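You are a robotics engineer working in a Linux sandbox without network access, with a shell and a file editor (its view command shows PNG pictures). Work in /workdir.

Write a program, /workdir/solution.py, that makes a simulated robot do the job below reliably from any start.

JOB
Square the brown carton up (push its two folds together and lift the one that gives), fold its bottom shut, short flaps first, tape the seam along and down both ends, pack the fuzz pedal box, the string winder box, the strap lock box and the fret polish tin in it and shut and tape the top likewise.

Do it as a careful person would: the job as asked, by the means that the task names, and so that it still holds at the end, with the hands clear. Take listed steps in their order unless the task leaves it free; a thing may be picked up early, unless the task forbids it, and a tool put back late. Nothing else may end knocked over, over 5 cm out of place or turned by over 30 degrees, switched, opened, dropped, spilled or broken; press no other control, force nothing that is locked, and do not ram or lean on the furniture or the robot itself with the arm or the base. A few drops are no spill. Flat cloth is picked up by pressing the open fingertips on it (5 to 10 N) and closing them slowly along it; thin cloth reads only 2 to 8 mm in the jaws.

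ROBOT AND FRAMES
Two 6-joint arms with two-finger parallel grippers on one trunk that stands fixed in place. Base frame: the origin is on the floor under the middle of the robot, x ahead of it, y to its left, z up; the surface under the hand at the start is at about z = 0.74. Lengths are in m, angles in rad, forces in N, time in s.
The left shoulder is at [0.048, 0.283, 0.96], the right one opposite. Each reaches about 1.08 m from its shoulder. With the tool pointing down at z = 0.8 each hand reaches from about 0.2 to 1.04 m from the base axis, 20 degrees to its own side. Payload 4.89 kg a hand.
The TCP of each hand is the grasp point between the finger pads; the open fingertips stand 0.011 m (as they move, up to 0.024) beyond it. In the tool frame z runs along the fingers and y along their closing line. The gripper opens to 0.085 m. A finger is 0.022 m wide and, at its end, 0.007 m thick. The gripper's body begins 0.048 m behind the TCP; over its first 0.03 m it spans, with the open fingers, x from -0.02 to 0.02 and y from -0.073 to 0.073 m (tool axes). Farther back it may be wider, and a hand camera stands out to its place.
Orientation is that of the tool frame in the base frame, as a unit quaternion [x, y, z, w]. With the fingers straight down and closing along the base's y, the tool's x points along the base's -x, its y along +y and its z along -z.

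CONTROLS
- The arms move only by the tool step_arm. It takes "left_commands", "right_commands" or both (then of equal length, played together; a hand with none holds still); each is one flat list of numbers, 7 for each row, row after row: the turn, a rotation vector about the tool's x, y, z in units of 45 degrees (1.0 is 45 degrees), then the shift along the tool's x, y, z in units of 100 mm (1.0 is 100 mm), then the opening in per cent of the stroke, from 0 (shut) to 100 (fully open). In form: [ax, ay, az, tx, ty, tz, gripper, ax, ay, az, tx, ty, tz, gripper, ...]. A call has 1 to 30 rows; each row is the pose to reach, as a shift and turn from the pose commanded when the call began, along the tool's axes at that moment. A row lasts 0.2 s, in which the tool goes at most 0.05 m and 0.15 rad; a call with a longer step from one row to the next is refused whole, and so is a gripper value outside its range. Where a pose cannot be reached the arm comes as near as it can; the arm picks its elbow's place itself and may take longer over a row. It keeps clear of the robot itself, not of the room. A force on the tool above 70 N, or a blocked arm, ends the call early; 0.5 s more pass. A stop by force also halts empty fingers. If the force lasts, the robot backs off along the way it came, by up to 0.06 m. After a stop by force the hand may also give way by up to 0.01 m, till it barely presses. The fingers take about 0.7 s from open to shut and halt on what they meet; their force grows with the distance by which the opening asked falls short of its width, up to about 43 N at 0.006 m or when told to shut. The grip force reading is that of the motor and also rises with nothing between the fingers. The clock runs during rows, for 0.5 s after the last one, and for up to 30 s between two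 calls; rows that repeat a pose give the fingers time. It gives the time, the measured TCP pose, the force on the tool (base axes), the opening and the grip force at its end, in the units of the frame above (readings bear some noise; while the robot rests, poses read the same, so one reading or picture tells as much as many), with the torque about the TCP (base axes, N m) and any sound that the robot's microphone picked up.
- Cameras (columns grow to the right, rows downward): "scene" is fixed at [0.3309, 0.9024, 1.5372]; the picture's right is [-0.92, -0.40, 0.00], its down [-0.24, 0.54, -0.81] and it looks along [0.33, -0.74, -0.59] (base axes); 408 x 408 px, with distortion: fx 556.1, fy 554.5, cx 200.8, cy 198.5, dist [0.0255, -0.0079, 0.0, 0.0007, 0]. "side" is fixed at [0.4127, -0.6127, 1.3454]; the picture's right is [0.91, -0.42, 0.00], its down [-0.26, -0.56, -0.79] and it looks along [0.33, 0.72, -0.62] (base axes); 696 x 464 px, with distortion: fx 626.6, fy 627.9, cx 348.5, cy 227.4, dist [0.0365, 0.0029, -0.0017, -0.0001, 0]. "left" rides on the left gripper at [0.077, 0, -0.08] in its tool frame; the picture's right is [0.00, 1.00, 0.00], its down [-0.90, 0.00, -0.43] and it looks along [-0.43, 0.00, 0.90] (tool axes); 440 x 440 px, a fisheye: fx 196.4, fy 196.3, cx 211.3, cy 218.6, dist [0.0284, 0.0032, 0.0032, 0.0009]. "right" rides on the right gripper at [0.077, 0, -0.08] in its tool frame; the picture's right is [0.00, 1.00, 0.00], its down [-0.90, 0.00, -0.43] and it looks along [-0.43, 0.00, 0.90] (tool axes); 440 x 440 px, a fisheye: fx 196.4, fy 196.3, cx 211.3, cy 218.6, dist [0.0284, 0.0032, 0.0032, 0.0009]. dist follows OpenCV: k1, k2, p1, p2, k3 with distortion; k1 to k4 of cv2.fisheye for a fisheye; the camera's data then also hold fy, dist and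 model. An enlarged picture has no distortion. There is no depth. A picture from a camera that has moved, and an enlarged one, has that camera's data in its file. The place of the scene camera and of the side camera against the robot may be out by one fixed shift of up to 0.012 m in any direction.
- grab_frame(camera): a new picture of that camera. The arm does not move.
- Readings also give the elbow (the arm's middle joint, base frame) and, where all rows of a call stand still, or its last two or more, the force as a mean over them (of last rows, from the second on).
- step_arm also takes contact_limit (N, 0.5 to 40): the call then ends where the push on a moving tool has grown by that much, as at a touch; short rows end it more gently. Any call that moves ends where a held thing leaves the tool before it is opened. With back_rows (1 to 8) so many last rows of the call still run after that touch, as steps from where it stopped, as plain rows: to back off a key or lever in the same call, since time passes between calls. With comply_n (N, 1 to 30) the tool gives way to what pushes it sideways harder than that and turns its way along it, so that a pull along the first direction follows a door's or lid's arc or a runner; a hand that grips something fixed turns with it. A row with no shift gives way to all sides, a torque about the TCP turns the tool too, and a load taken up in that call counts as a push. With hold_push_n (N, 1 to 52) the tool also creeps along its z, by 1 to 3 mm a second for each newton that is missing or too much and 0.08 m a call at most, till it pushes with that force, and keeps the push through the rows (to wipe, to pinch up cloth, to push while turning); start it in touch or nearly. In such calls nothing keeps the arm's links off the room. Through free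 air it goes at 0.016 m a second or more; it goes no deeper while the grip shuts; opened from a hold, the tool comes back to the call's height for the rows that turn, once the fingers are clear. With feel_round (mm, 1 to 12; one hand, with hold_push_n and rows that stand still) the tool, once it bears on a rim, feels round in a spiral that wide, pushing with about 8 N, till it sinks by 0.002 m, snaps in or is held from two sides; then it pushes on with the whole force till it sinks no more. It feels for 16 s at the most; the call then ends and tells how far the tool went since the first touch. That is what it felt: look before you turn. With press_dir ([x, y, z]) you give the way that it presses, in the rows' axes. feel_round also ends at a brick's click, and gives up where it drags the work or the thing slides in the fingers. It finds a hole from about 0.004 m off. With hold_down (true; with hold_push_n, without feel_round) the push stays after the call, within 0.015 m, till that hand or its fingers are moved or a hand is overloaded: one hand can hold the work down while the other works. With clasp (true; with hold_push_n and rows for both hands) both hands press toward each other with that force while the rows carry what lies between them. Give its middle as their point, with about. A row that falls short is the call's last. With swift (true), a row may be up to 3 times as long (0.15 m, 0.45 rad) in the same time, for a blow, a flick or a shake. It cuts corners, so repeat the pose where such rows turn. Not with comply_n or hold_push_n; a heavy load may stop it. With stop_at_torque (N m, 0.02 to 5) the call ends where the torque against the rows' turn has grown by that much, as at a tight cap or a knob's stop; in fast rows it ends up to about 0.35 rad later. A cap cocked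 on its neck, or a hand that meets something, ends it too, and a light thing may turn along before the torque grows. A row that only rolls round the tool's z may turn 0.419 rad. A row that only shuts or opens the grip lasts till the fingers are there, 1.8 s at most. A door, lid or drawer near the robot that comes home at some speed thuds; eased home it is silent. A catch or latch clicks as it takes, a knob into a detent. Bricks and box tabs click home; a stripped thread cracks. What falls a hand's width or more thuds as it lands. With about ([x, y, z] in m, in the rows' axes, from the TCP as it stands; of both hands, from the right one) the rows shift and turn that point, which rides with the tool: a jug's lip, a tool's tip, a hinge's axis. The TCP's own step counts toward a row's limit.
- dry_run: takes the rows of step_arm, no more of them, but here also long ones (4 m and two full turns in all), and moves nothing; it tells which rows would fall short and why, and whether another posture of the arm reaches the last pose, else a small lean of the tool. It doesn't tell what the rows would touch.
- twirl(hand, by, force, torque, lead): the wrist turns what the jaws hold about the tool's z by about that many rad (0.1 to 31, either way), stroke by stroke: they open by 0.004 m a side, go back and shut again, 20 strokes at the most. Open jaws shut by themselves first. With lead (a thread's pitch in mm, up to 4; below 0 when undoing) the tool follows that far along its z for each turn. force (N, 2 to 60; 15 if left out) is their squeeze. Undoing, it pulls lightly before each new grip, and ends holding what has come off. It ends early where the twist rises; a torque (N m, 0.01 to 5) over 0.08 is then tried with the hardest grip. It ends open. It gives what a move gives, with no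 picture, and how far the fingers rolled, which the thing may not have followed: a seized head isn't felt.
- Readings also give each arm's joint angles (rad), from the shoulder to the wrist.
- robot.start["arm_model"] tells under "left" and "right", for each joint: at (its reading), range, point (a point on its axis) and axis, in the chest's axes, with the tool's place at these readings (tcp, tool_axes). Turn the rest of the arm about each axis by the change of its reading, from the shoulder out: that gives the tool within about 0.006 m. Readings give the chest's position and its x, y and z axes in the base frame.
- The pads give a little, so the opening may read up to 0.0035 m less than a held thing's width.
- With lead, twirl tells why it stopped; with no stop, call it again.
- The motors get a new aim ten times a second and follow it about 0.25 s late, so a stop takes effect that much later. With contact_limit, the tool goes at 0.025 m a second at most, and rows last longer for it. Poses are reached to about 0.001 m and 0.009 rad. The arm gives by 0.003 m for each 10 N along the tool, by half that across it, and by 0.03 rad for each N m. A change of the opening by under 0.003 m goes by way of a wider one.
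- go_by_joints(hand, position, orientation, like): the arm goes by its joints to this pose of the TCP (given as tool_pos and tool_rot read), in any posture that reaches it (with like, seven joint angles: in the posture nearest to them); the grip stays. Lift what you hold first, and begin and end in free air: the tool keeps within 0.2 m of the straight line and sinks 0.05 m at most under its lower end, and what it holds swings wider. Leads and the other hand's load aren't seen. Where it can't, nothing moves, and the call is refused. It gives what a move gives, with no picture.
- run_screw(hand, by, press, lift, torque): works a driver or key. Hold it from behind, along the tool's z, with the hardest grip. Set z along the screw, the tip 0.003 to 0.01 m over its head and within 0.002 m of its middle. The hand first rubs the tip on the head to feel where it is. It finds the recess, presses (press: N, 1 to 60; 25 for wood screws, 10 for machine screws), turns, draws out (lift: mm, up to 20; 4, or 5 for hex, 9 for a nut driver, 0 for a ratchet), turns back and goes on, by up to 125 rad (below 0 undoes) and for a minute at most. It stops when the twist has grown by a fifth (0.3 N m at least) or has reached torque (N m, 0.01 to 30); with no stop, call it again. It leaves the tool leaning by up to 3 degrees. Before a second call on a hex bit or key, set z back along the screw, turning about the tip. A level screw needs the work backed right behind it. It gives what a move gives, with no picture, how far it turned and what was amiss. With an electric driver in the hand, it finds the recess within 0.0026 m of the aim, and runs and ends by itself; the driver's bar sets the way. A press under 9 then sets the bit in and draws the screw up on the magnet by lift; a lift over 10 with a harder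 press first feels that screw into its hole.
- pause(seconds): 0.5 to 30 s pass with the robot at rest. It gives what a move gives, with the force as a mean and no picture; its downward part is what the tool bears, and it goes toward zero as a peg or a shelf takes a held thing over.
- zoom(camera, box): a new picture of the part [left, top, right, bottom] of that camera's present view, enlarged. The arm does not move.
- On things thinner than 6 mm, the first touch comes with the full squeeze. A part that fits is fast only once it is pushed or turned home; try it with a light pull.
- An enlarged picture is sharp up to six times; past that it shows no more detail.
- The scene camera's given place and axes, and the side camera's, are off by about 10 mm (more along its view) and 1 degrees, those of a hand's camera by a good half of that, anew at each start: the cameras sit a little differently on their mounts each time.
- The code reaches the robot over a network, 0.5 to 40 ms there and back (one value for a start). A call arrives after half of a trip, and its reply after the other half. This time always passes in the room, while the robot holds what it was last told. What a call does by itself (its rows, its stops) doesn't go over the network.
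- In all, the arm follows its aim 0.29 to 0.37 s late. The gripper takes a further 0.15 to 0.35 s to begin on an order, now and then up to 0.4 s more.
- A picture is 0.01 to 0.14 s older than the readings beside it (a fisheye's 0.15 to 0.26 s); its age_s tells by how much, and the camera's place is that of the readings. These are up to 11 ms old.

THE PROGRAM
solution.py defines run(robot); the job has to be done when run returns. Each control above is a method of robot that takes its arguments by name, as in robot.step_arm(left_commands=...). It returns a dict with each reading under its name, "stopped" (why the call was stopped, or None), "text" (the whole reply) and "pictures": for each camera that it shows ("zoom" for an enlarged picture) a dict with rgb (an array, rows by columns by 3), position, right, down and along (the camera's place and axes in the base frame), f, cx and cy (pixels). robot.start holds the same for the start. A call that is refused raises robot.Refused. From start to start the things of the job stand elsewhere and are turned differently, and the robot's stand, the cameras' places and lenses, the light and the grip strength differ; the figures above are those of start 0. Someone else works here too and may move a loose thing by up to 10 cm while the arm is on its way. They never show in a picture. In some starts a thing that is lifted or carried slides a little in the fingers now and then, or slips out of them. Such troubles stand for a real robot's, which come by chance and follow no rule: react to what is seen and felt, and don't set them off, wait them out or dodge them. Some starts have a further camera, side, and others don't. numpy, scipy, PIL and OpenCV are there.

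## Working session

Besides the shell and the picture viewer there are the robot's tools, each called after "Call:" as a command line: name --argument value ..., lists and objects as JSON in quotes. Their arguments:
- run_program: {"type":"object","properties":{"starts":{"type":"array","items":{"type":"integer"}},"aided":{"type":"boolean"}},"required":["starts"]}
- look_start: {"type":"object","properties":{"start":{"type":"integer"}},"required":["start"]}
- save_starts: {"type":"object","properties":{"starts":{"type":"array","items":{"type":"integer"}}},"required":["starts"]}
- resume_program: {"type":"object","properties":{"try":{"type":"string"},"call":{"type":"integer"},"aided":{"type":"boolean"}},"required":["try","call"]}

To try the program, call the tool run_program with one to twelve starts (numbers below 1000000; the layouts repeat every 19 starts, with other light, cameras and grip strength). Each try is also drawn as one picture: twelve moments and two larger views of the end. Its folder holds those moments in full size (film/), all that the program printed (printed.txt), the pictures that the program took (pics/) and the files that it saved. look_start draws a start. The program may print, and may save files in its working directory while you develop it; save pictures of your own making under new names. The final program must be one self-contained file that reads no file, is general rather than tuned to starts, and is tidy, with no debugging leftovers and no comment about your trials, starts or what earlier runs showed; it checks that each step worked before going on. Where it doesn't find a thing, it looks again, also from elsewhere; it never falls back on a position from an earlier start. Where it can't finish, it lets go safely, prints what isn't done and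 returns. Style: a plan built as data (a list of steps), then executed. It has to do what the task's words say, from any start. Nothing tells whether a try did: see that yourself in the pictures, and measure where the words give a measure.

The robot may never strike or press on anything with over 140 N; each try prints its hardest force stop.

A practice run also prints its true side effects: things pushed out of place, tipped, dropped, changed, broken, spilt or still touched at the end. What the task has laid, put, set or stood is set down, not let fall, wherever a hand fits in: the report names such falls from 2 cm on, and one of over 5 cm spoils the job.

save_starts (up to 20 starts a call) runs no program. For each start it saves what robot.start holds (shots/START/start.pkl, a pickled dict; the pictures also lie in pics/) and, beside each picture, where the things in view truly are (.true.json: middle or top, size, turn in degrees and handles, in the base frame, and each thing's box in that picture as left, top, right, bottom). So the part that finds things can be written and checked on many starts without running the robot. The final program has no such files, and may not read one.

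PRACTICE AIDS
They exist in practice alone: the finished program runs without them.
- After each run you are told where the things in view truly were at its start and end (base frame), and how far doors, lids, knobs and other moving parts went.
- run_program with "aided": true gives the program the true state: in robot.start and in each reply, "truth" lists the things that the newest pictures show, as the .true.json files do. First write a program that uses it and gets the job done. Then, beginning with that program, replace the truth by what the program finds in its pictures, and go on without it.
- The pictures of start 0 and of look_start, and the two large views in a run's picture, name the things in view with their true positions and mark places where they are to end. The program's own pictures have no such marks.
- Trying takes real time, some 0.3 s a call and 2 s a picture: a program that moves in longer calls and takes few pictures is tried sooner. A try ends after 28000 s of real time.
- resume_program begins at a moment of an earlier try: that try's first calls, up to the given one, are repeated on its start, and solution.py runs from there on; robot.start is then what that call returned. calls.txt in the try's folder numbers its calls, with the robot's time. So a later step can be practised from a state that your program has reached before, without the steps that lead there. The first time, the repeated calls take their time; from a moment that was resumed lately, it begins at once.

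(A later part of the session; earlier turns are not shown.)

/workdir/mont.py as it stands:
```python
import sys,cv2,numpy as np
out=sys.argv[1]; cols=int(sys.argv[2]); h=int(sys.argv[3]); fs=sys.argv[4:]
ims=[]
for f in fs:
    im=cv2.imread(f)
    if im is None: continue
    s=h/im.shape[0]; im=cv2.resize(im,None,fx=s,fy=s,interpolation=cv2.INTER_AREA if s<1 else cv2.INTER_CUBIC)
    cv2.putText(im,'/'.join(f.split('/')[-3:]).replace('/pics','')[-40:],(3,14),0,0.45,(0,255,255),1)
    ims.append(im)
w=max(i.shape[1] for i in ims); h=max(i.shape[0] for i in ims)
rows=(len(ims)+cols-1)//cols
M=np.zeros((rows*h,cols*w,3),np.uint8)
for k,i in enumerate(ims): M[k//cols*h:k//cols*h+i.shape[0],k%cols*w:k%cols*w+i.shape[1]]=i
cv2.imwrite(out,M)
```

```bash
cd /workdir && cat src/c_eyes.py
```

```text
# ---------------------------------------------------------------- seeing

def camera_pose(picture):
    right = unit(picture["right"])
    return shift(picture["position"]) @ axes(right, unit(np.cross(picture["along"], right)))


def ramp(value, none, full):
    return np.clip((value - none) / (full - none), 0, 1)


def sample(image, points):
    """The image's values at pixel positions (rows x columns x 2)."""
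    if not points.size:
        return np.zeros(points.shape[:2] + image.shape[2:])
    return cv2.remap(image, points.astype(np.float32), None, cv2.INTER_LINEAR, borderMode=cv2.BORDER_REPLICATE)


def restored(rgb, white):
    """The colours without their cast. Where red is burnt out, it is put as high as it is in brown and orange things."""
    r, g, b = np.moveaxis(rgb / white, 2, 0)
    redder = np.interp(np.log((g + 4) / (b + 4)), [0.1, 0.16, 0.4, 1.1], [1, 1.28, 1.28, 1.9]).astype(np.float32)
    return np.dstack([np.maximum(r, ramp(rgb[..., 0], 232, 246) * redder * g), g, b])


class View:
    """A picture without distortion, and the camera that took it."""

    def __init__(self, hand, picture, tool, error, white):
        self.hand, self.tool, self.given = hand, tool, camera_pose(picture)
        self.f, self.centre = picture["f"], np.array([picture["cx"], picture["cy"]])
        self.rgb = restored(cv2.GaussianBlur(picture["rgb"].astype(np.float32), (0, 0), 0.8), np.float32(white))
        self.allow_for(error)

    def allow_for(self, error):
        """Take in by how much the camera sits off its given place on the tool."""
        self.camera = self.tool @ error @ inv(self.tool) @ self.given
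        self.inward = inv(self.camera)

    def project(self, points):
        p = at(self.inward, points)
        return self.centre + self.f * p[..., :2] / np.maximum(p[..., 2:], 0.02)

    def rays(self, pixels):
        flat = (np.asarray(pixels, float) - self.centre) / self.f
        return np.concatenate([flat, np.ones_like(flat[..., :1])], -1) @ self.camera[:3, :3].T

    def on_level(self, pixel, z):
        ray = self.rays(pixel)
        return self.camera[:3, 3] + ray * (z - self.camera[2, 3]) / ray[2]

    def cover(self, solids, scale=1.0):
        """Which pixels the solids cover."""
        mask = np.zeros(np.round(np.multiply(self.rgb.shape[:2], scale)).astype(int), np.uint8)
        for corners in solids:
            pixels = ((self.project(corners) + 0.5) * scale - 0.5) * 16
            cv2.fillConvexPoly(mask, cv2.convexHull(pixels.astype(np.int32)), 1, shift=4)
        return mask

    def colours(self, points):
        """The logarithms of red, green and blue at points in space."""
        return np.log(sample(self.rgb, self.project(np.reshape(points, (1, -1, 3))))[0] + 4).T

    def shows(self, solids):
        """The share of the solids' corners that lie in the picture."""
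        pixels = self.project(np.vstack(solids))
        return ((pixels > 0) & (pixels < self.rgb.shape[1::-1])).all(1).mean()

    def brown(self):
        """For each pixel, from 0 to 1, how much it looks like card or tape."""
        r, g, b = np.moveaxis(np.log(cv2.GaussianBlur(self.rgb, (0, 0), 1) + 4), 2, 0)
        return np.minimum(ramp(r - b, 0.34, 0.48), ramp(g - b, 0.12, 0.22)) * ramp(r - g, 0.04, 0.12)

    def red(self):
        return self.tinted(2, 12, 0.25, 3)

    def tinted(self, hue, within, saturation, print_px, lit=1):
        """For each pixel, how much it has that colour; print up to that size, or enclosed by it, is painted over."""
        h, s, v = np.moveaxis(cv2.cvtColor(self.rgb, cv2.COLOR_RGB2HSV), 2, 0)
        like = np.minimum(ramp(np.abs(wrap(h - hue)), within + 5, within - 5), ramp(s, 0.7 * saturation, saturation))
        brush = cv2.getStructuringElement(cv2.MORPH_ELLIPSE, (int(print_px) | 1,) * 2)
        like = cv2.morphologyEx((like * lit * ramp(v, 20, 35)).astype(np.float32), cv2.MORPH_CLOSE, brush)
        rims, _ = cv2.findContours((like > 0.5).astype(np.uint8), cv2.RETR_EXTERNAL, cv2.CHAIN_APPROX_SIMPLE)
        return np.maximum(like, cv2.erode(cv2.drawContours(np.zeros_like(like), rims, -1, 1, cv2.FILLED), None))


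class Fit:
    """Lays a thing's outline over the patches of its colour in some views.

    `solids` gives the corners of the thing's convex parts for a vector of numbers, which are sought.
    """

    def __init__(self, solids, views, maps):
        self.solids, self.views, self.maps = solids, views, maps
        self.small = [cv2.resize(m, None, fx=0.25, fy=0.25, interpolation=cv2.INTER_AREA) - 0.5 for m in maps]

    def overlap(self, numbers):
        solids = self.solids(numbers)
        return sum(float((v.cover(solids, 0.25) * m).sum()) for v, m in zip(self.views, self.small))

    def filled(self, numbers):
        """The share of the thing that shows its colour, in the view where that is least."""
        covers = [view.cover(self.solids(numbers)) for view in self.views]
        return min((likeness * cover).sum() / max(1, cover.sum()) for likeness, cover in zip(self.maps, covers))

    def rough(self, numbers, steps):
        """Climb, in ever shorter steps, to where the thing covers most of its colour."""
        numbers = np.array(numbers, float)
        best = self.overlap(numbers), numbers
        moves = [sign * row for row in np.diag(steps) if row.any() for sign in (1, -1)]
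        for scale in (1, 0.5, 0.25, 0.12):
            for _ in range(20):
                top = max(((self.overlap(n), n) for n in (best[1] + scale * m for m in moves)), key=lambda t: t[0])
                if top[0] <= best[0]:
                    break
                best = top
        return best

    def outline(self, view, solids):
        """Points along the outline: the two corners each lies between, how far between, and its normal."""
        pixels, marks, first = view.project(np.vstack(solids)), [], 0
        for corners in solids:
            hull = first + cv2.convexHull(pixels[first:first + len(corners)].astype(np.float32), returnPoints=False)[:, 0]
            for i, j in zip(hull, np.roll(hull, -1)):
                n = int(min(np.linalg.norm(pixels[j] - pixels[i]) / 5 + 0.7, 100))
                marks += [(i, j, (k + 0.5) / n) for k in range(n)]
            first += len(corners)
        i, j, s = np.reshape(marks, (-1, 3)).T
        i, j, s = i.astype(int), j.astype(int), s[:, None]
        along = pixels[j] - pixels[i]
        normal = along[:, ::-1] * [1, -1] / np.linalg.norm(along, axis=1, keepdims=True)
        point = pixels[i] + s * along
        beyond = sample(view.cover(solids), point[:, None] + normal[:, None] * np.array([[2.], [5], [8]]))
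        keep = ~beyond.any(1) & ((point > 4) & (point < np.subtract(view.rgb.shape[1::-1], 5))).all(1)
        return i[keep], j[keep], s[keep], normal[keep], point[keep]

    def edges(self, view, likeness, point, normal, reach):
        """How far out along each normal the colour ends (px), or nan where it does not."""
        offsets = np.arange(-reach - 5.0, reach + 6)
        line = point[:, None] + normal[:, None] * offsets[:, None]
        drop = cv2.filter2D(sample(likeness, line), -1, np.array([[1, 1, 1, 1, 0, -1, -1, -1, -1]]) / 4)
        slope = np.linalg.norm(np.gradient(sample(view.rgb, line), axis=1), axis=2)
        rows = np.arange(len(point))
        k = 5 + (drop - 0.1 * np.abs(offsets) / reach)[:, 5:-5].argmax(1)
        clear = drop[rows, k] > 0.35
        k = k - 3 + (slope[rows[:, None], k[:, None] + np.arange(-3, 4)] * [.5, .8, 1, 1, 1, .8, .5]).argmax(1)
        near = slope[rows[:, None], k[:, None] + np.arange(-2, 3)] ** 2 + 1e-6
        return np.where(clear, offsets[k] + near @ np.arange(-2, 3) / near.sum(1), np.nan)

    def fine(self, numbers, leeway):
        """Draw the outline onto the edges. Gives the numbers and the share of the outline that met one."""
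        start, leeway = np.array(numbers, float), np.array(leeway, float)
        change = np.zeros(len(start))
        for reach in (12, 7, 4, 3):
            solids, found, total = self.solids(start + change * leeway), [], 0
            for view, likeness in zip(self.views, self.maps):
                i, j, s, normal, point = self.outline(view, solids)
                if len(point):
                    out = self.edges(view, likeness, point, normal, reach)
                    ok, total = np.isfinite(out), total + len(out)
                    found.append((view, i[ok], j[ok], s[ok], normal[ok], ((point * normal).sum(1) + out)[ok]))
            if sum(len(f[1]) for f in found) < 15:
                return start, 0.0

            def misses(change):
                corners, rows = np.vstack(self.solids(start + change * leeway)), []
                for view, i, j, s, normal, goal in found:
                    pixels = view.project(corners)
                    rows.append(((pixels[i] * (1 - s) + pixels[j] * s) * normal).sum(1) - goal)
                return np.concatenate(rows + [change])

            best = least_squares(misses, change, loss="cauchy", f_scale=reach / 3, max_nfev=8)
            change = best.x
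        return start + change * leeway, (np.abs(best.fun[:-len(start)]) < 2).sum() / total


def spot(shapes, views, colour, yaws, near, within):
    """Which of a thing's shapes fits best into one of the views, and its pose on the bench near a place; or None.

    A shape is a function from a pose to solids, and the height of its largest patch. The first is the usual one.
    """
    found = []
    for view in views:
        likeness = colour(view)
        _, _, stats, centres = cv2.connectedComponentsWithStats((likeness > 0.5).astype(np.uint8))
        patches = sorted(zip(stats[1:, 4], map(tuple, centres[1:])), reverse=True)[:12]
        for (k, (solids, height)), (area, centre) in product(enumerate(shapes), patches):
            fit = Fit(lambda numbers: solids(on_bench(*numbers)), [view], [likeness])
            x, y, _ = view.on_level(centre, BENCH + height)
            whole = view.cover(fit.solids([x, y, 0])).sum()
            if np.hypot(x - near[0], y - near[1]) > within or not 0.15 * whole < area < 2 * whole:
                continue
            _, numbers = max((fit.rough([x, y, yaw], [0.016, 0.016, 16]) for yaw in yaws), key=lambda t: t[0])
            numbers, share = fit.fine(numbers, [0.01, 0.01, 10])
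            found.append((share * fit.filled(numbers) * view.shows(fit.solids(numbers)), k, numbers))
    worth, k, numbers = max(found, key=lambda t: t[0] - 0.15 * t[1], default=(0, 0, None))
    if DEBUG: note('spot', '%.2f' % worth, k, fm([max([t[0] for t in found if t[1] == j] + [0]) for j in range(len(shapes))], 2))
    return (k, on_bench(*numbers)) if worth > 0.45 else None


def likeness_of_light(carton, view, brown, lit):
    """How well the picture agrees with this carton, whose faces are the brighter the more they face up."""
    pixels = np.stack(np.meshgrid(*(np.arange(2, n, 5) for n in view.rgb.shape[1::-1])), -1).reshape(-1, 2)
    rays, depth, upward = view.rays(pixels), np.full(len(pixels), np.inf), np.zeros(len(pixels))
    for panel, half in carton.panels():
        eye, way = at(inv(panel), view.camera[:3, 3]), rays @ panel[:3, :3]
        far = -eye[0] / way[:, 0]
        hit = (far > 0) & (far < depth) & (np.abs(eye + way * far[:, None])[:, 1:] < half[1:]).all(1)
        depth[hit], upward[hit] = far[hit], panel[2, 0] * np.sign(eye[0])
    seen = np.isfinite(depth)
    column, row = pixels[seen].T
    unlike = np.abs(ramp(view.rgb[row, column, 1] / lit, 0.35, 0.75) - ramp(upward[seen], 0.15, 0.85))
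    return (brown[row, column] * (1 - 0.35 * unlike) - 0.5).sum()


class Eyes:
    """Finds the things of the job with the two hand cameras."""

    def __init__(self, arms):
        self.arms = arms
        start = arms.reply["pictures"]
        self.lens = {h: (start[h]["f"], np.array([start[h]["cx"], start[h]["cy"]])) for h in HANDS}
        self.mount = {h: inv(arms.pose(h)) @ camera_pose(start[h]) for h in HANDS}
        self.error = dict.fromkeys(HANDS, np.eye(4))
        self.white = dict.fromkeys(HANDS, np.ones(3))
        self.lit = {}               # how bright card that faces up is to each camera

    def facing(self, target, eye, camera=180):
        """The TCP pose with the camera at `eye`, at that azimuth from the fingers, and the target in clear view."""
        away = np.subtract(eye, target)
        slant = np.degrees(np.arctan2(np.hypot(*away[:2]), away[2]))
        attitude = upright(0, 0.7 * slant, azimuth(away)) @ turn(Z, -camera)
        return place(eye, attitude, self.mount["left"][:3, 3])

    def picture(self, hand, points, margin):
        """An enlarged picture of some points and of what lies within `margin` of them."""
        f, centre = self.lens[hand]
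        tool = self.arms.pose(hand)
        p = at(inv(tool @ self.mount[hand]), np.vstack(points))
        off = np.hypot(p[:, 0], p[:, 1])[:, None]
        pixels = centre + f * np.arctan2(off, p[:, 2:]) * p[:, :2] / off
        half = np.clip(np.ptp(pixels, axis=0).max() / 2 + f * np.arctan(margin / np.linalg.norm(p.mean(0))), 40, 150)
        middle = np.clip((pixels.min(0) + pixels.max(0)) / 2, half, 440 - half)
        reply = self.arms.robot.zoom(camera=hand, box=[int(v) for v in (*(middle - half), *(middle + half))])
        return View(hand, reply["pictures"]["zoom"], tool, self.error[hand], self.white[hand])

    def balance(self, view, region):
        """Scale this camera's colours so that the bench, which fills most of a region, comes out a light grey."""
        r, g, b = view.colours(region)
        grey = (np.abs(r - g) < 0.13) & (np.abs(b - g) < 0.16) & (g > np.median(g) - 0.5) & (g < np.log(235))
        if grey.any():
            cast = np.exp([np.median((r - g)[grey]), 0, np.median((b - g)[grey])] + np.median(g[grey])) / 170
            self.white[view.hand] = self.white[view.hand] * cast
            view.rgb /= np.float32(cast)

    def bench_edge(self, view, y):
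        """Where the grey of the bench begins, ahead of the robot and about that y; or None."""
        xs, lines, firsts = np.arange(0.35, 0.95, 0.002), y + np.arange(-0.15, 0.15, 0.01), []
        r, g, b = view.colours([(x, line, BENCH) for line in lines for x in xs]).reshape(3, len(lines), -1)
        for grey in (np.abs(r - g) < 0.1) & (np.abs(b - g) < 0.1) & (g > np.percentile(g, 80) - 0.8):
            firsts += list(xs[np.flatnonzero(np.convolve(grey, np.ones(8), "valid") == 8)[:1]])
        return np.percentile(firsts, 25) if len(firsts) > 10 else None

    def flat_carton(self, views, near, within):
        """The carton as it lies flat, or None."""
        def lying(middle):
            return Carton("side", *at(middle, [0, WIDTH / 2, 0])[:2], wrap(yaw_of(middle)), 88)

        found = spot([(lambda T: lying(T).solids(), 0.005)], views, View.brown, (-25, 0, 25), near, within)
        return found and lying(found[1])

    def gun(self, views, near, within):
        """How the tape gun lies, or None."""
        ways = (shift(-HUB[0], -HUB[1], GUN_HALF), shift(0, 0, GUN_HALF) @ turn(X, 180))
        shapes = [(lambda T, way=way: gun_solids(T @ way), z) for way, z in zip(ways, (GUN_HALF + HUB[2], GUN_HALF))]
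        found = spot(shapes, views, View.red, range(0, 360, 30), near, within)
        return found and found[1] @ ways[found[0]]

    def handle_end(self):
        """How far down (degrees) the held gun's handle begins in the right camera, which sits just behind its end."""
        picture = self.arms.robot.grab_frame(camera="right")["pictures"]["right"]
        r, g, b = np.moveaxis(cv2.blur(picture["rgb"] / self.white["right"], (5, 5)), 2, 0)
        _, patches = cv2.connectedComponents((r > 1.5 * np.maximum(g, b) + 7).astype(np.uint8))
        handle = patches == 1 + np.bincount(patches.ravel(), minlength=2)[1:].argmax()
        return np.degrees((handle.sum(1) > 30).argmax() / picture["f"])

    def item(self, item, views, near, within, hidden=(), packed=False):
        """A thing to pack, with its pose and its size as it lies; or None. What the `hidden` solids cover is left out.

        In the carton only its top is lit well enough to tell its colour. The tin's label pales where it glares.
        """
        def colour(view):
            hue, leeway, saturation, least = item.colour
            bright = view.rgb.max(2) / self.lit[view.hand]
            pale = np.interp(bright, [0.9, 1.2, 1.6], [1, 0.6, 0.25]) if item.round else 1
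            print_px = 0.016 * view.f / np.linalg.norm(view.camera[:3, 3] - [*near[:2], BENCH])
            lit = ramp(bright, 0.8 * least, least) if packed else 1
            return view.tinted(hue, leeway, saturation * pale, print_px, lit) * (1 - view.cover(hidden))

        ways = ways_to_lie(item)
        shapes = [(lambda T, way=way: item_solids(way, raised(T, 2 * CARD * packed), packed), way.size[2]) for way in ways]
        found = spot(shapes, views, colour, (0,) if item.round else (0, 60, 120), near, within)
        return found and ways[found[0]]._replace(pose=found[1])

    def calibrate(self, flat, views):
        """Find the flat carton together with how each camera sits on its hand; None if they do not agree."""
        def solids(numbers):
            for hand, off in zip(HANDS, numbers[3:].reshape(2, 6)):
                slip = shift(off[:3])
                slip[:3, :3] = cv2.Rodrigues(off[3:])[0]
                self.error[hand] = self.mount[hand] @ slip @ inv(self.mount[hand])
            for view in views:
                view.allow_for(self.error[view.hand])
            return Carton("side", *numbers[:3], 88).solids()

        fit = Fit(solids, views, [view.brown() for view in views])
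        _, numbers = fit.rough([*flat[1:4]] + [0] * 12, [0.016, 0.016, 6] + [0.006, 0.006, 0.008, 0, 0, 0] * 2)
        numbers, share = fit.fine(numbers, [0.02, 0.02, 5] + ([0.005] * 3 + [0.008] * 3) * 2)
        card = solids(numbers)
        if DEBUG: note('calibrate', '%.2f' % share, fm(numbers[3:] * 1000))
        if share < 0.8:
            return None
        for hand in HANDS:
            self.lit[hand] = np.median(np.concatenate([v.rgb[v.cover(card) > 0, 1] for v in views if v.hand == hand]))
        return Carton("side", *numbers[:3], 88)

    def carton(self, guess, views):
        """How well the carton is seen near the guess, from 0 to 1, and the carton as it is there."""
        lying = guess.stance == "side"
        fit = Fit(lambda numbers: Carton(guess.stance, *numbers).solids(), views, [view.brown() for view in views])
        free = np.array([not lying and fold < 80 for fold in guess[5:]])
        _, numbers = fit.rough(guess[1:], [0.02, 0.02, 8, 12 * lying, 0, 0, *(free[2:] * (np.array(guess[7:]) > 20) * 30)])
        numbers, share = fit.fine(numbers, [0.02, 0.02, 8, 5, *2 * free])
        return share * fit.filled(numbers), Carton(guess.stance, *numbers)

    def fold(self, carton, name, views):
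        """Roughly how far a flap is folded in, as told by its outline and the light on it."""
        browns = [view.brown() for view in views]
        return max(range(0, 81, 10), key=lambda fold: sum(
            likeness_of_light(carton._replace(**{name: fold}), view, brown, self.lit[view.hand])
            for view, brown in zip(views, browns)))

    def taped(self, carton, view):
        """For points along the seam and then down the near wall, whether it is redder there than to either side."""
        line = [(x, 0) for x in np.linspace(-0.095, 0.095, 20)]
        line += [(-LENGTH / 2 - CARD, -z) for z in np.linspace(0.01, 0.035, 6)]
        red = {}
        for y in (-0.05, -0.007, 0.007, 0.05):
            r, g, _ = view.colours(at(carton.top(), [(x, y + dy, z) for x, z in line for dy in (-0.002, 0, 0.002)]))
            red[y] = (r - g).reshape(-1, 3).mean(1)
        covered = np.minimum(red[-0.007] - red[-0.05], red[0.007] - red[0.05]) > 0.04
        if DEBUG: note('taped', ''.join('.#'[int(k)] for k in covered))
        return covered
```

```bash
cd /workdir && cat src/a_base.py src/b_model.py
```

```text
"""Square up a flat carton, shut and tape its bottom, pack it, shut and tape its top."""
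import re
from collections import namedtuple
from itertools import product

import cv2
import numpy as np
from scipy.optimize import least_squares
from scipy.spatial.transform import Rotation

X, Y, Z = np.eye(3)
HANDS = ("left", "right")
SIDE = {"left": 1, "right": -1}
BENCH = 0.74
STROKE = 0.00085        # m of opening for each per cent
KNUCKLES = 0.11         # m from the fingertips back to where the gripper is widest


class Trouble(Exception):
    """A step did not come out as it should; it may be tried again."""


class Lost(Exception):
    """A thing of the job is nowhere to be seen."""


# ---------------------------------------------------------------- poses (4 x 4, angles in degrees)

def sin(deg):
    return np.sin(np.radians(deg))


def cos(deg):
    return np.cos(np.radians(deg))


def unit(v):
    return np.asarray(v, float) / np.linalg.norm(v)


def wrap(deg, period=360):
    return (deg + period / 2) % period - period / 2


def shift(*v):
    T = np.eye(4)
    T[:3, 3] = np.hstack(v)
    return T


def turn(axis, deg):
    T = np.eye(4)
    T[:3, :3] = cv2.Rodrigues(unit(axis) * np.radians(deg))[0]
    return T


def axes(x, y):
    T = np.eye(4)
    T[:3, :3] = np.column_stack([x, y, np.cross(x, y)])
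    return T


def on_bench(x, y, yaw):
    return shift(x, y, BENCH) @ turn(Z, yaw)


def at(T, p):
    return np.asarray(p, float) @ T[:3, :3].T + T[:3, 3]


def inv(T):
    return np.linalg.inv(T)


def raised(T, by):
    return shift(0, 0, by) @ T


def backed(T, by):
    return T @ shift(0, 0, -by)


def azimuth(v):
    return np.degrees(np.arctan2(v[1], v[0]))


def yaw_of(T):
    return azimuth(T[:3, 0])


def rotvec(T):
    return Rotation.from_matrix(T[:3, :3]).as_rotvec()


def blend(A, B, s):
    T = shift(A[:3, 3] * (1 - s) + B[:3, 3] * s)
    T[:3, :3] = A[:3, :3] @ cv2.Rodrigues(rotvec(inv(A) @ B) * s)[0]
    return T


def apart(A, B):
    """Distance (m) and angle (rad) between two poses."""
    D = inv(A) @ B
    return np.linalg.norm(D[:3, 3]), np.linalg.norm(rotvec(D))


def upright(camera, lean=0, toward=None):
    """Fingers down, the camera at that azimuth; then the hand's top leans toward another."""
    toward = camera if toward is None else toward
    return turn([-sin(toward), cos(toward), 0], lean) @ turn(Z, camera) @ axes(X, -Y)


def tip(grip):
    """How far the fingertips stand beyond the TCP at this opening (per cent)."""
    return np.interp(grip, [0, 20, 40, 60, 80, 100], [.024, .0237, .0225, .020, .0163, .011])


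def place(point, attitude, local=(0, 0, 0)):
    """The pose with this attitude whose point `local` lies at `point`."""
    return shift(point) @ attitude @ shift(-np.asarray(local, float))


# ---------------------------------------------------------------- the arms' reach

JOINT_RANGE = np.array([[-2.967, 2.967], [-1.658, 1.955], [-1, 2.76],
                        [-1.152, 4.765], [0.15, 2.967], [-3.054, 3.054]])


def shoulder(hand):
    return np.array([0.06, 0.42 * SIDE[hand], 0.96])


def joints(hand, T):
    """The joint angles for a TCP pose, and the reach (m) that is left."""
    s, along = SIDE[hand], T[:3, 2]
    wrist = T[:3, 3] - 0.242 * along - shoulder(hand)
    heading = np.arctan2(wrist[1], wrist[0]) + s * np.arcsin(min(1, 0.134 / np.hypot(*wrist[:2])))
    ahead = np.array([np.cos(heading), np.sin(heading), 0])
    across = np.cross(Z, ahead)
    link = unit(np.cross(along, across))
    a, b = (wrist - 0.1 * link) @ ahead, (wrist - 0.1 * link)[2]
    elbow = np.arccos(np.clip((a * a + b * b - .425 ** 2 - .392 ** 2) / (2 * .425 * .392), -1, 1))
    lift = np.arctan2(a, b) - np.arctan2(.392 * np.sin(elbow), .425 + .392 * np.cos(elbow))
    pitch = (lift + elbow + np.pi / 2 - np.arctan2(link @ ahead, link[2]) + 1.335) % (2 * np.pi) - 1.335
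    bend = np.arccos(np.clip(-s * along @ across, -1, 1))
    roll = -s * np.arctan2(link @ T[:3, 1], -link @ T[:3, 0])
    return np.array([-s * heading, lift, elbow, pitch, bend, roll]), 0.8168 - np.hypot(a, b)


def slack(hand, T):
    """Reach (m) left at a pose; a joint's room counts 0.1 m to the radian. Below 0: out of reach."""
    q, reach = joints(hand, T)
    return min(reach, 0.1 * np.minimum(q - JOINT_RANGE[:, 0], JOINT_RANGE[:, 1] - q).min())


def drawn_in(hand, T):
    """The pose, moved level toward the shoulder as far as it takes to be in reach."""
    inward = unit((shoulder(hand) - T[:3, 3]) * [1, 1, 0])
    for gone in np.arange(0, 0.4, 0.01):
        if joints(hand, shift(inward * gone) @ T)[1] > 0.012:
            break
    return shift(inward * gone) @ T


def easiest(hand, options):
    """Of several lists of poses, the first that is well in reach, else the least bad."""
    return max(options, key=lambda poses: min(0.012, *(slack(hand, T) for T in poses)))


def swing(hand, A, B):
    """Poses from A to B that roll the wrist the way round that its range allows."""
    pivot = np.cross(A[:3, 2], B[:3, 2]) + [1e-9, 0, 0]
    tilt = np.degrees(np.arctan2(np.linalg.norm(pivot), A[:3, 2] @ B[:3, 2]))
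    short = yaw_of(inv(turn(pivot, tilt) @ A) @ B)
    wanted = np.degrees(joints(hand, B)[0][5] - joints(hand, A)[0][5]) * -SIDE[hand]
    roll = min((short, short - 360, short + 360), key=lambda r: abs(r - wanted))
    return [shift(blend(A, B, s)[:3, 3]) @ turn(pivot, tilt * s) @ shift(-A[:3, 3]) @ A @ turn(Z, roll * s)
            for s in np.linspace(0, 1, 7)[1:]]


# ---------------------------------------------------------------- moving

class Arms:
    """Moves both hands through poses in the base frame and keeps their latest readings."""

    def __init__(self, robot):
        self.robot = robot
        self.reply = robot.start
        self.heard = ""
        self.holding = {}           # the width of what a hand carries
        self.aim = {h: self.pose(h) for h in HANDS}
        self.grip = {h: min(100.0, self.gap(h) / STROKE) for h in HANDS}

    def pose(self, hand):
        T = shift(self.reply[hand + "_tool_pos"])
        T[:3, :3] = Rotation.from_quat(self.reply[hand + "_tool_rot"]).as_matrix()
        return T

    def force(self, hand):
        return np.array(self.reply.get(hand + "_mean force", self.reply[hand + "_ft_force"]))

    def gap(self, hand):
        return self.reply[hand + "_finger_gap"]

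    def play(self, rows, **options):
        """Send rows of (pose, opening) for each hand. False if they were cut short."""
        commands = {}
        for h in rows:
            steps = [(inv(self.aim[h]) @ T, grip) for T, grip in rows[h][:30]]
            commands[h + "_commands"] = [float(v) for D, grip in steps
                                         for v in (*rotvec(D) / (np.pi / 4), *D[:3, 3] * 10, grip)]
        self.reply = self.robot.step_arm(**commands, **options)
        text, stopped = self.reply["text"], self.reply["stopped"]
        self.heard += " ".join(line for line in text.split("\n") if line.startswith("heard"))
        missed = 0
        for h in rows:
            self.aim[h], self.grip[h] = rows[h][:30][-1]
            off = apart(self.aim[h], self.pose(h))[0] if "short by" in text else 0
            if stopped or off > 0.005:
                self.aim[h] = self.pose(h)
            missed = max(missed, off)
        parted = re.search(r"row (\d+) \((\w+) hand\): the held thing left", text)
        for h, width in self.holding.items():
            if self.gap(h) < width - 0.012 or parted and parted[2] == h:
                del self.holding[h]
                raise Trouble("what the %s hand held slipped out" % h)
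        if not parted and (stopped or missed > 0.012):
            return False
        left_over = {h: r[int(parted[1]) - 1 if parted else 30:] for h, r in rows.items()}
        if not all(left_over.values()):
            return True
        if (parted or missed > 0.005) and not self.move(**{h: r[0][0] for h, r in left_over.items()}):
            return False
        return self.play(left_over, **options)

    def move(self, left=None, right=None, grips=None, speed=0.1, rate=0.5, rest=0, **options):
        """Go through a pose or a list of poses with either hand or both (m/s, rad/s)."""
        grips = grips or {}
        ways = {}
        for h, way in zip(HANDS, (left, right)):
            if way is not None or h in grips:
                way = [self.aim[h]] if way is None else [way] if isinstance(way, np.ndarray) else list(way)
                ways[h] = [self.aim[h]] + way
        rows = {h: [] for h in ways}
        for k in range(1, max(map(len, ways.values()))):
            legs = {h: (w[min(k - 1, len(w) - 1)], w[min(k, len(w) - 1)]) for h, w in ways.items()}
            need = max(max(d / speed, a / rate) for d, a in (apart(*leg) for leg in legs.values()))
            n = max(1, int(np.ceil(need / 0.2 - 1e-6)))
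            for h in ways:
                rows[h] += [(blend(*legs[h], (i + 1) / n), grips.get(h, self.grip[h])) for i in range(n)]
        return self.play({h: r + r[-1:] * rest for h, r in rows.items()}, **options)

    def must(self, *args, **options):
        if not self.move(*args, **options):
            raise Trouble("a move was cut short: %s" % (self.reply["stopped"] or "out of reach"))

    def travel(self, left=None, right=None, grips=None):
        """Go through free air, and take the poses reached there as the new aims."""
        ways = {}
        for h, goals in zip(HANDS, (left, right)):
            if goals is not None:
                stops = [self.aim[h]] + ([goals] if isinstance(goals, np.ndarray) else list(goals))
                ways[h] = [T for A, B in zip(stops, stops[1:]) for T in swing(h, A, B)]
        self.must(**ways, grips=grips, speed=0.2, rate=0.7, rest=2)
        for h in ways:
            self.aim[h] = self.pose(h)

    def nudge(self, hand, *offset, **options):
        return self.move(**{hand: shift(*offset) @ self.aim[hand]}, **options)

    def touch(self, hand, goal, limit=3):
        """Creep toward a pose. True if something was met on the way."""
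        return not self.move(**{hand: goal}, speed=0.012, contact_limit=limit) and bool(self.reply["stopped"])

    def ease(self, *args, limit=9, **options):
        """Go where nothing should be in the way, gently enough to stop if something is."""
        self.must(*args, speed=0.025, contact_limit=limit, **options)

    def rub(self, hand, poses, way, newtons, speed=0.02, rest=0, **options):
        """Go through the poses while pushing that way. The aim leaves out how far the arm crept to do so."""
        self.must(**{hand: poses}, speed=speed, rate=0.25, rest=rest, hold_push_n=newtons,
                  press_dir=[float(v) for v in unit(way) @ self.aim[hand][:3, :3]], **options)

    def lean_on(self, hand, newtons):
        """Press down, and keep pressing till the hand is moved again."""
        height = self.aim[hand][2, 3]
        self.rub(hand, self.aim[hand], -Z, newtons, rest=12, hold_down=True)
        if self.pose(hand)[2, 3] < height - 0.018:
            raise Trouble("the %s hand found nothing firm to press on" % hand)

    def fingers(self, hand, grip):
        self.holding.pop(hand, None)
        self.move(grips={hand: grip}, rest=5)

    def take(self, hand, width):
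        """Shut the fingers on a thing of that width."""
        self.fingers(hand, 0)
        if abs(self.gap(hand) - width) > 0.006:
            self.fingers(hand, min(100, (width + 0.03) / STROKE))
            raise Trouble("the %s hand did not get hold" % hand)
        self.holding[hand] = self.gap(hand)

# ---------------------------------------------------------------- the things of the job

LENGTH, WIDTH, CARD = 0.200, 0.140, 0.0035      # the carton inside, and the card's thickness
FLAP = 0.071
HINGE = {"near": 0.0465, "far": 0.0465, "left": 0.0505, "right": 0.0505}    # from the walls' middle
LYING = axes(Y, -Z)                             # the tube on its side, bottom end toward the robot


def block(T, half):
    """The corners of a box."""
    return at(T, np.array(list(product((-1, 1), repeat=3))) * half)


def disc(T, radius):
    return at(T, [(radius * cos(a), radius * sin(a), 0) for a in range(0, 360, 15)])


class Carton(namedtuple("Carton", "stance x y yaw skew near far left right", defaults=[0.0] * 5)):
    """How the carton stands, how far it is out of square, and how far its upper flaps are folded in.

    It rests on its "side" (flat at a skew of 90), on its open "flaps", on an "end" or on its "bottom".
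    """

    def base(self):
        return on_bench(self.x, self.y, self.yaw)

    def frame(self):
        """The middle of the walls; x runs along the seam and z toward the upper flaps."""
        if self.stance == "side":
            return self.base() @ shift(0, -WIDTH / 2 * sin(self.skew), CARD + WIDTH / 2 * cos(self.skew)) @ LYING
        if self.stance == "end":
            return self.base() @ shift(0, 0, LENGTH / 2 + CARD) @ turn(Y, -90) @ turn(Z, self.skew)
        return self.base() @ shift(0, 0, HINGE["left"] + (FLAP if self.stance == "flaps" else CARD / 2))

    def top(self):
        """The middle of the outer face of the upper flaps, once they are shut."""
        return self.frame() @ shift(0, 0, HINGE["left"] + CARD / 2)

    def floor(self):
        return self.base() @ shift(0, 0, 2 * CARD)

    def wall(self, name):
        """The middle of a wall, with x outward."""
        s = 1 if name in ("far", "left") else -1
        if name in ("near", "far"):
            middle, heading = s * LENGTH / 2 * X, 90 - 90 * s - self.skew
        else:
            middle, heading = s * WIDTH / 2 * np.array([sin(self.skew), cos(self.skew), 0]), 90 * s
        return self.frame() @ shift(middle) @ turn(Z, heading) @ shift(CARD / 2, 0, 0)

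    def crease(self, name):
        return self.wall(name) @ shift(0, 0, HINGE[name])

    def panels(self):
        """Walls and flaps as (pose, half sizes)."""
        under = 0 if self.stance in ("side", "flaps") else 90
        out = []
        for name, hinge in HINGE.items():
            F = self.wall(name)
            half = (WIDTH if name in ("near", "far") else LENGTH) / 2
            out.append((F, np.array([CARD / 2, half, hinge])))
            for end, fold in ((1, getattr(self, name)), (-1, under)):
                leaf = shift(0, 0, end * hinge) @ turn(Y, -end * fold) @ shift(0, 0, end * FLAP / 2)
                out.append((F @ leaf, np.array([CARD / 2, half - 0.003, FLAP / 2])))
        return out

    def solids(self):
        return [block(panel, half - 0.0005) for panel, half in self.panels()]

    def height(self):
        return {"side": WIDTH * cos(self.skew) + 0.01, "flaps": 0.243, "end": 0.207, "bottom": 0.174}[self.stance]


# The colour is (hue, its leeway, least saturation, least brightness of its top against card's).
# Each thing has its place in the carton: `x` along the seam, and to the left or (below 0) the right
# by a tilt of the hand, as great as its width allows.
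Item = namedtuple("Item", "name size round colour x tilt pose", defaults=[None])
ITEMS = (
    Item("fuzz pedal box", (0.105, 0.055, 0.042), False, (275, 25, 0.2, 0.55), 0.040, 10),
    Item("string winder box", (0.100, 0.040, 0.030), False, (215, 20, 0.35, 0.55), 0.042, -17),
    Item("strap lock box", (0.070, 0.046, 0.026), False, (22, 13, 0.65, 0.8), -0.054, -19),
    Item("fret polish tin", (0.051, 0.051, 0.030), True, (135, 35, 0.25, 0.55), -0.045, 14),
)


def ways_to_lie(item):
    """An item as it lies flat and, if it is a box, on its side."""
    length, width, height = item.size
    return [item] + [item._replace(size=(length, height, width))] * (not item.round)


def item_solids(item, lying, top_only=False):
    """Its coloured parts: all of a box; of a tin, the label on the lid and the body under the lid's rim."""
    top, half = lying @ shift(0, 0, item.size[2]), np.array(item.size) / 2 * [1, 1, not top_only]
    if not item.round:
        return [block(top @ shift(0, 0, -half[2]), half)]
    body = np.vstack([disc(lying @ shift(0, 0, z), half[0] - 0.001) for z in (0, item.size[2] - 0.011)])
    return [disc(top, half[0] - 0.003)] + [body] * (not top_only)


# The gun's frame lies in its handle, with x toward the roller and z up as it rests on the bench.
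GUN_HALF, HANDLE_WIDTH, ROLL_WIDTH = 0.029, 0.022, 0.048
GUN_WEIGHT = 4.1                                    # N
HUB, HUB_RADIUS = np.array([0.134, 0.026, 0.02]), 0.037
HANDLE_END, PLATE_EDGE = -0.057, 0.042              # x and y
HANDLE_LEVER = 2.2      # the handle's end swings so many degrees before the camera for each that the gun pivots
ROLLER, ROLLER_RADIUS = np.array([0.235, -0.0335, 0.0]), 0.012
GUN_GIVE = np.array([0.00035, 0.0016, 0.0016])      # m per N at the roller
GUN_GRASP = shift(0.03, 0, 0.002) @ turn(Y, -45) @ axes(-X, Y)


def gun_solids(gun):
    """Its red parts: the handle and the face of the hub, of which the plate hides most if it lies upside down."""
    hub, handle_front = disc(shift(HUB), HUB_RADIUS), 0.069
    if gun[2, 2] < -0.5:
        hub, handle_front = hub[hub[:, 1] > PLATE_EDGE] * [1, 1, -1], 0.055
    handle = block(shift((handle_front + HANDLE_END) / 2, 0, 0), [(handle_front - HANDLE_END) / 2, HANDLE_WIDTH / 2, 0.014])
    return [at(gun, handle), at(gun, hub)]


def gun_on(x, z, facing, lead, newtons):
    """The gun, heading for -x with its handle leading by `lead`, and its roller bearing on (x, 0, z).

    The surface there faces that far up from +x. The pose allows for how the arm gives to the push.
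    """
    normal, attitude = np.array([cos(facing), 0, sin(facing)]), turn(Y, -lead) @ axes(-Z, X)
    give = at(attitude, GUN_GIVE * (newtons * normal @ attitude[:3, :3]))
    return place([x, 0, z] + ROLLER_RADIUS * normal - give, attitude, ROLLER)


# ---------------------------------------------------------------- where the hands take hold

# Balls that make up a hand, as (x, y, z, radius) in its frame: fingers, knuckles, body and camera.
HAND = np.array([(0, -0.035, 0.005, 0.015), (0, 0.035, 0.005, 0.015), (0, -0.055, -0.08, 0.02), (0, 0.055, -0.08, 0.02),
                 (0, 0, -0.11, 0.053), (0.079, 0, -0.097, 0.022)])


def room_beside(carton, T):
    """How far a hand keeps from the open carton."""
    half = np.array([LENGTH / 2 + CARD, WIDTH / 2 + CARD, carton.height()])
    beyond = np.abs(at(inv(carton.base()) @ T, HAND[:, :3])) - half
    return (np.linalg.norm(np.maximum(beyond, 0), axis=1) - HAND[:, 3]).min()


def fold_stop(flat, lean, squeeze):
    """Left hand: the fingertips' edge behind the left fold, their heels just off the bench."""
    return flat @ place([0, LENGTH / 2 - squeeze, 0.022 * sin(lean)], upright(90, lean), [-0.011, 0, tip(40)])


def fold_lift(flat, opened, squeeze, height=0.0):
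    """Right hand: the fingertips' edge in the right fold, which takes it up along its arc."""
    y, z = -LENGTH / 2 - WIDTH * cos(opened) + squeeze, 0.004 + height + WIDTH * sin(opened)
    return flat @ place([0, y, z], upright(-90, 12), [-0.011, 0, tip(30)])


def fold_push(flat, opened, squeeze):
    """Right hand: the fingers' sides on the raised fold, leaning over it so as to keep the carton down."""
    lean = np.interp(opened, [30, 85, 97, 115], [0, 42, 42, 56])
    reach, proud = WIDTH - squeeze, CARD * max(sin(lean), sin(opened - lean))
    y, z = -LENGTH / 2 - reach * cos(opened) - proud * cos(lean), CARD + reach * sin(opened) + proud * sin(lean)
    return flat @ place([0, y, z], upright(-90, lean, 90), [-0.011, 0, tip(30) - 0.008])


def clasp(hand, half, lean, squeeze):
    """Two fingertips on a side wall, in a frame between the walls with y through them."""
    s = SIDE[hand]
    return place([0, s * (half - squeeze), 0], turn(Y, -58) @ upright(90 * s, lean), [-0.011, 0, tip(60)])


def straddle(top, lean):
    """Left hand: a fingertip on each long flap, toward the near end."""
    return top @ place([-0.06, 0, 0], upright(180, lean), [0.011, 0, tip(68)])


def beside_seam(top, lean):
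    """Left hand: shut fingertips on the left flap, clear of the tape."""
    return top @ place([0, 0.058, 0], upright(105, lean), [0.011, 0, tip(0)])


def riding(crease, fold, attitude, hold, by_edge):
    """Shut fingertips that take a flap along, and end on its face `hold` from the crease.

    Taking it by its edge presses the carton down, which keeps it from sliding away.
    """
    along, out = np.array([-sin(fold), 0, cos(fold)]), np.array([cos(fold), 0, sin(fold)])
    slope = attitude[:3, 2] @ along
    if by_edge and slope < 0:
        press = np.interp(-slope, [0.2, 0.7], [0, 0.004])
        return crease @ place(along * (FLAP - press) + out * CARD / 2 * sin(fold), attitude, [0, 0, tip(0)])
    corner = min(product((-0.011, 0.011), (-0.007, 0.007), [tip(0)]), key=lambda c: attitude[:3, :3] @ c @ out)
    radius = np.interp(slope, [0, 0.5], [FLAP - 0.011, hold])
    return crease @ place(along * radius + out * CARD / 2, attitude, [corner[0], 0, tip(0)])
```

```bash
cd /workdir && ls runs/057_start202 runs/057_start202/film && cat runs/057_start202/printed.txt && sed -n 95,150p runs/057_start202/calls.txt | cut -c1-220; cat dv/harness.py
```

```text
runs/057_start202:
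calls.txt
film
film.png
pics
printed.txt
solution.py

runs/057_start202/film:
00_0s.png
01_29s.png
02_56s.png
03_85s.png
04_108s.png
05_130s.png
06_159s.png
07_194s.png
08_232s.png
09_297s.png
10_351s.png
11_404s.png
tape the bottom: what the right hand held slipped out
Stopped at 'tape the bottom': the tape gun is not to be seen.
Not done: tape the bottom; put the tape gun back after the bottom; tip the carton on its end; tip it on its bottom; find the things to pack; slide the carton toward them; pack the fuzz pedal box; make room beside the fuzz pedal box; pack the string winder box; pack the strap lock box; make room beside the strap lock box; pack the fret polish tin; turn the carton for taping its top; fold the far short flap of the top; fold the near short flap of the top; fold the long flaps of the top; take the tape gun for the top; tape the top; put the tape gun back after the top.
95 289.4 s step_arm
96 291.7 s step_arm
97 297.1 s step_arm
98 300.4 s step_arm
99 302.2 s step_arm
100 306.8 s step_arm
101 312.0 s step_arm
102 314.3 s step_arm
103 320.9 s step_arm
104 321.9 s step_arm
105 321.9 s zoom
106 321.9 s zoom
107 327.3 s step_arm
108 327.3 s zoom
109 333.4 s step_arm
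110 337.0 s step_arm
111 339.6 s step_arm
112 339.6 s grab_frame
113 342.0 s step_arm
114 348.6 s step_arm
115 351.3 s step_arm
116 355.1 s step_arm
117 357.5 s step_arm
118 359.3 s step_arm
119 360.1 s step_arm
120 360.9 s step_arm
121 365.6 s step_arm
122 370.2 s step_arm
123 370.2 s zoom
124 375.2 s step_arm
125 375.2 s zoom
126 376.7 s step_arm
127 381.3 s step_arm
128 387.1 s step_arm
129 387.1 s zoom
130 391.8 s step_arm
131 391.8 s zoom
132 396.7 s step_arm
133 396.7 s zoom
134 398.5 s step_arm
135 404.3 s step_arm

# ================================================================ development only
import pickle as _pk, base64 as _b64, sys as _sys, traceback as _tb, time as _time
from scipy.optimize import least_squares as _lsq
DEBUG = True
PEEK = (14, 29)
np.set_printoptions(precision=3, suppress=True, linewidth=200)
_log = open('log.txt', 'w')
def log(*a): _log.write(' '.join(map(str, a)) + '\n'); _log.flush()
def fm(v, n=0): return '(' + ','.join(f'{x:.{n}f}' for x in np.ravel(v)) + ')'
def fc(c): return f'{c.stance} {c.x*1000:.0f},{c.y*1000:.0f} y{c.yaw:.1f} s{c.skew:.1f} f{fm(c[5:])}'
def _line():
    f = _sys._getframe(); out = []
    while f:
        if f.f_code.co_filename == _line.__code__.co_filename and JOB0 <= f.f_lineno <= JOB1 and f.f_code.co_name not in ('go', 'look_at', 'bring_over'):
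            out.append(f'{f.f_code.co_name[:6]}:{f.f_lineno-JOB0+1}')
        f = f.f_back
    return out[0] if out else ''
_SKIP = ('time', 'tool_pos', 'tool_rot', 'ft_force', 'ft_torque', 'finger_gap', 'gripper_force', 'joint angles', 'elbow', 'chest position', 'chest axes', 'mean force', 'stops so far')
class Spy:
    def __init__(s, robot, n):
        s.r = robot; s.n = n; s.start = robot.start; s.Refused = robot.Refused; s.truths = []; s.shots = []
    def __getattr__(s, name):
        f = getattr(s.r, name)
        def call(**kw):
            o = f(**kw); s.n += 1
            if name in ('zoom', 'grab_frame'):
                s.truths.append(o.get('truth')); s.shots.append(s.n)
            else:
                m = ''
                for h in HANDS:
                    if h + '_commands' in kw or name != 'step_arm':
                        F = o.get(h + '_mean force', o[h + '_ft_force'])
                        m += f" {h[0]}{fm(np.array(o[h+'_tool_pos'])*1000)} F{fm(F,1)} g{o[h+'_finger_gap']*1000:.0f}"
                log(f"[{s.n}] {_line()}{m}")
                for ln in o['text'].split('\n'):
                    if ln and ln.split(':')[0].replace('left_', '').replace('right_', '') not in _SKIP and 'joints allow' not in ln and 'still pressing' not in ln:
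                        log('    >>', 'touch' if 'changed by as much as was asked' in ln else ln[:260])
            return o
        return call
def merged(truths):
    out = {}
    for tr in truths:
        for t in tr or []: out[t['name']] = t
    return out
def true_carton(tr, g):
    walls = [t['centre'] for n, t in tr.items() if n == 'brown carton' or n.endswith(' wall')]
    flaps = [t for n, t in tr.items() if n.endswith(' flap')]
    if not walls: return None
    names = list(HINGE)
    def pts(c): return np.array([c.wall(n)[:3, 3] for n in names] + [at(c.wall(n), [0, 0, e * HINGE[n]]) for e in (1, -1) for n in names])
    P = np.array(walls + [t['pivot'] for t in flaps]); best = None
    for dyaw, dx, dy in [(0, 0, 0)] + list(product((-25, 0, 25), (-.04, .04), (-.04, .04))):
        c = g._replace(yaw=g.yaw + dyaw, x=g.x + dx, y=g.y + dy)
        for _ in range(3):
            D = np.linalg.norm(pts(c)[None] - P[:, None], axis=2); D[:len(walls), 4:] = 9; D[len(walls):, :4] = 9; k = D.argmin(1)
            mk = lambda v: g._replace(x=v[0], y=v[1], yaw=v[2], skew=v[3])
            r = _lsq(lambda v: np.r_[(pts(mk(v))[k] - P).ravel(), (v[3] - g.skew) * 1e-5], [c.x, c.y, c.yaw, c.skew], x_scale=[.01, .01, 5, 5]); c = mk(r.x)
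        if best is None or r.cost < best[0]: best = (r.cost, c, k)
        if r.cost < 2e-5: break
    cost, c, k = best; low = {}
    for t, j in zip(flaps, k[len(walls):]):
        if j < 8: c = c._replace(**{names[j - 4]: t['now']})
        else: low[names[j - 8][0]] = t['now']
    true_carton.note = f'rms{np.sqrt(2*cost/len(P))*1000:.1f} tilt{tr["brown carton"]["tilt"] if "brown carton" in tr else "?"} low{low}'
    return c
def true_gun(tr):
    t = tr.get('red tape gun')
    return t and shift(t['handles'][0]) @ turn(Z, t['yaw'])
def true_item(tr, i):
    t = tr.get(i.name)
    return t and on_bench(*t['centre'][:2], t['yaw'])
def note(*a): log('     ', *a)
def print(*a): log('!!', *a); _sys.stdout.write(' '.join(map(str, a)) + '\n')
_picture = Eyes.picture
_views = []
def _spy_picture(s, hand, *a):
    zoom = []; robot = s.arms.robot; f = robot.zoom
    robot.zoom = lambda **k: zoom.append(f(**k)) or zoom[0]
    v = _picture(s, hand, *a); del robot.zoom
    _views.append(dict(hand=hand, rgb=zoom[0]['pictures']['zoom']['rgb'], given=v.given, tool=v.tool, f=v.f, centre=v.centre)); return v
Eyes.picture = _spy_picture
def keep(job, kind, **d):
    spy = job.arms.robot; e = job.eyes
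    d.update(kind=kind, truth=merged(spy.truths), views=list(_views), mount=e.mount, error=dict(e.error), white=dict(e.white), lit=dict(e.lit), carton=job.carton)
    _pk.dump({k: tuple(v) if isinstance(v, tuple) else v for k, v in d.items()}, open(f'look_{spy.n:03d}.pkl', 'wb'))
    spy.truths = []; _views.clear(); return d['truth']
def dT(A, B, per=360):
    if A is None: return 'NONE'
    if B is None: return fm(A[:2, 3] * 1e3) + f' y{yaw_of(A):.0f}'
    return f'{fm(A[:2,3]*1e3)} y{yaw_of(A):.0f} err{fm((A[:2,3]-B[:2,3])*1e3,1)} {wrap(yaw_of(A)-yaw_of(B),per):+.1f}'
def seen_carton(job, share, c, kind='carton'):
    tr = keep(job, kind, guess=job.carton, seen=c); t = true_carton(tr, c); m = ''
    if t: m = f' err({(c.x-t.x)*1e3:+.1f},{(c.y-t.y)*1e3:+.1f}) y{c.yaw-t.yaw:+.1f} s{c.skew-t.skew:+.1f} true f{fm(t[5:])} {true_carton.note[:14]}'
    log(f'   SEEN {share:.2f}', fc(c), m)
def seen_bench(job):
    job.arms.robot.truths.append(job.arms.robot.start.get('truth')); tr = keep(job, 'bench')
    log('   SEEN bench', job.edge, job.carton and fc(job.carton), 'gun', dT(job.gun, true_gun(tr)), *[i.name[:5] + dT(job.items.get(i.name) and job.items[i.name].pose, true_item(tr, i), 180) for i in ITEMS])
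def seen_gun(job, G): log('   SEEN gun', dT(G, true_gun(keep(job, 'gun', guess=job.gun))))
def seen_item(job, i, T, kind='item'):
    tr = keep(job, kind, guess=job.items[i.name].pose, item=i); t = tr.get(i.name)
    log('   SEEN', kind, i.name[:6], 'ON SIDE' if T and T.size[1] < T.size[2] else '', dT(T and T.pose, true_item(tr, i), 180), f"z{t['centre'][2]} t{t['tilt']}" if t else '')
_carry_out = carry_out
def carry_out(job, *entry):
    k = _PLAN.index(entry); spy = job.arms.robot
    log(f'== {k} {entry[0]} ({_time.time()-T0:.0f} s)')
    _carry_out(job, *entry)
    if k in PEEK:
        t = job.carton.wall('near')[:3, 3]
        job.go(right=job.eyes.facing(t, t + [-0.2, -0.06, 0.17])); job.eyes.picture('right', [t], 0.14); keep(job, 'peek', guess=job.carton); job.go(right=job.lookout('right'))
    d = {a: b for a, b in job.__dict__.items() if a not in ('arms', 'eyes', 'views') and not isinstance(b, View)}
    d['carton'] = tuple(d['carton']); d.update({k: {n: tuple(i) for n, i in d[k].items()} for k in ('items', 'packed')})
    _pk.dump(dict(job=d, arms={a: getattr(job.arms, a) for a in ('aim', 'grip', 'holding')}, eyes={a: b for a, b in job.eyes.__dict__.items() if a != 'arms'}, n=spy.n, step=k + 1), open(f'state_{k+1:02d}.pkl', 'wb'))
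_run, _Job, _PLAN, T0 = run, Job, list(PLAN), _time.time()
def run(robot):
    global Job
    st = _pk.loads(_b64.b64decode(STATE)) if STATE else None
    spy = Spy(robot, st['n'] if st else 0); PLAN[:] = _PLAN[st['step'] if st else 0:LAST + 1]
    if st:
        job = _Job.__new__(_Job); job.__dict__.update(dict(gun_home=None, grasp=GUN_GRASP, handle=None), **st['job']); job.arms = Arms(spy); job.arms.__dict__.update(st['arms']); job.views = []
        job.eyes = Eyes.__new__(Eyes); job.eyes.__dict__.update(st['eyes']); job.eyes.arms = job.arms
        job.carton = Carton(*job.carton); job.__dict__.update({k: {n: Item(*T) if isinstance(T, tuple) else i._replace(pose=T) for i in ITEMS for n, T in st['job'].get(k, {}).items() if n == i.name} for k in ('items', 'packed')})
        Job = lambda robot: job
    try: _run(spy)
    except Exception: log('CRASH', _tb.format_exc()[-900:])
    log(f'== end ({_time.time()-T0:.0f} s)')
def true_grasp(job):
    spy = job.arms.robot; t = merged(spy.truths).get('red tape gun'); spy.truths = []
    if not t: return ''
    p = at(inv(job.arms.pose('right') @ inv(GUN_GRASP)), [t['handles'][0], t['centre']]); d = p[1] - p[0]
    return f"true handle{fm(p[0]*1e3)} sag {-np.degrees(np.arctan2(d[2], d[0])):.1f}"
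```

```bash
cd /workdir && python3 mont.py v/a.png 3 420 runs/057_start202/film/09_297s.png runs/057_start202/film/10_351s.png runs/057_start202/film/11_404s.png runs/057_start202/pics/112* runs/057_start202/pics/123*png runs/057_start202/pics/125*png 2>&1 | tail -2; ls runs/057_start202/pics | tail -20; ./mk 12
```

```text
[ WARN:0@0.057] global loadsave.cpp:275 findDecoder imread_('runs/057_start202/pics/123*png'): can't open/read file: check file path/integrity
[ WARN:0@0.057] global loadsave.cpp:275 findDecoder imread_('runs/057_start202/pics/125*png'): can't open/read file: check file path/integrity
118_zoom.json
118_zoom.png
135_zoom.json
135_zoom.png
136_zoom.json
136_zoom.png
138_zoom.json
138_zoom.png
143_right.json
143_right.png
156_zoom.json
156_zoom.png
158_zoom.json
158_zoom.png
162_zoom.json
162_zoom.png
165_zoom.json
165_zoom.png
167_zoom.json
167_zoom.png
```

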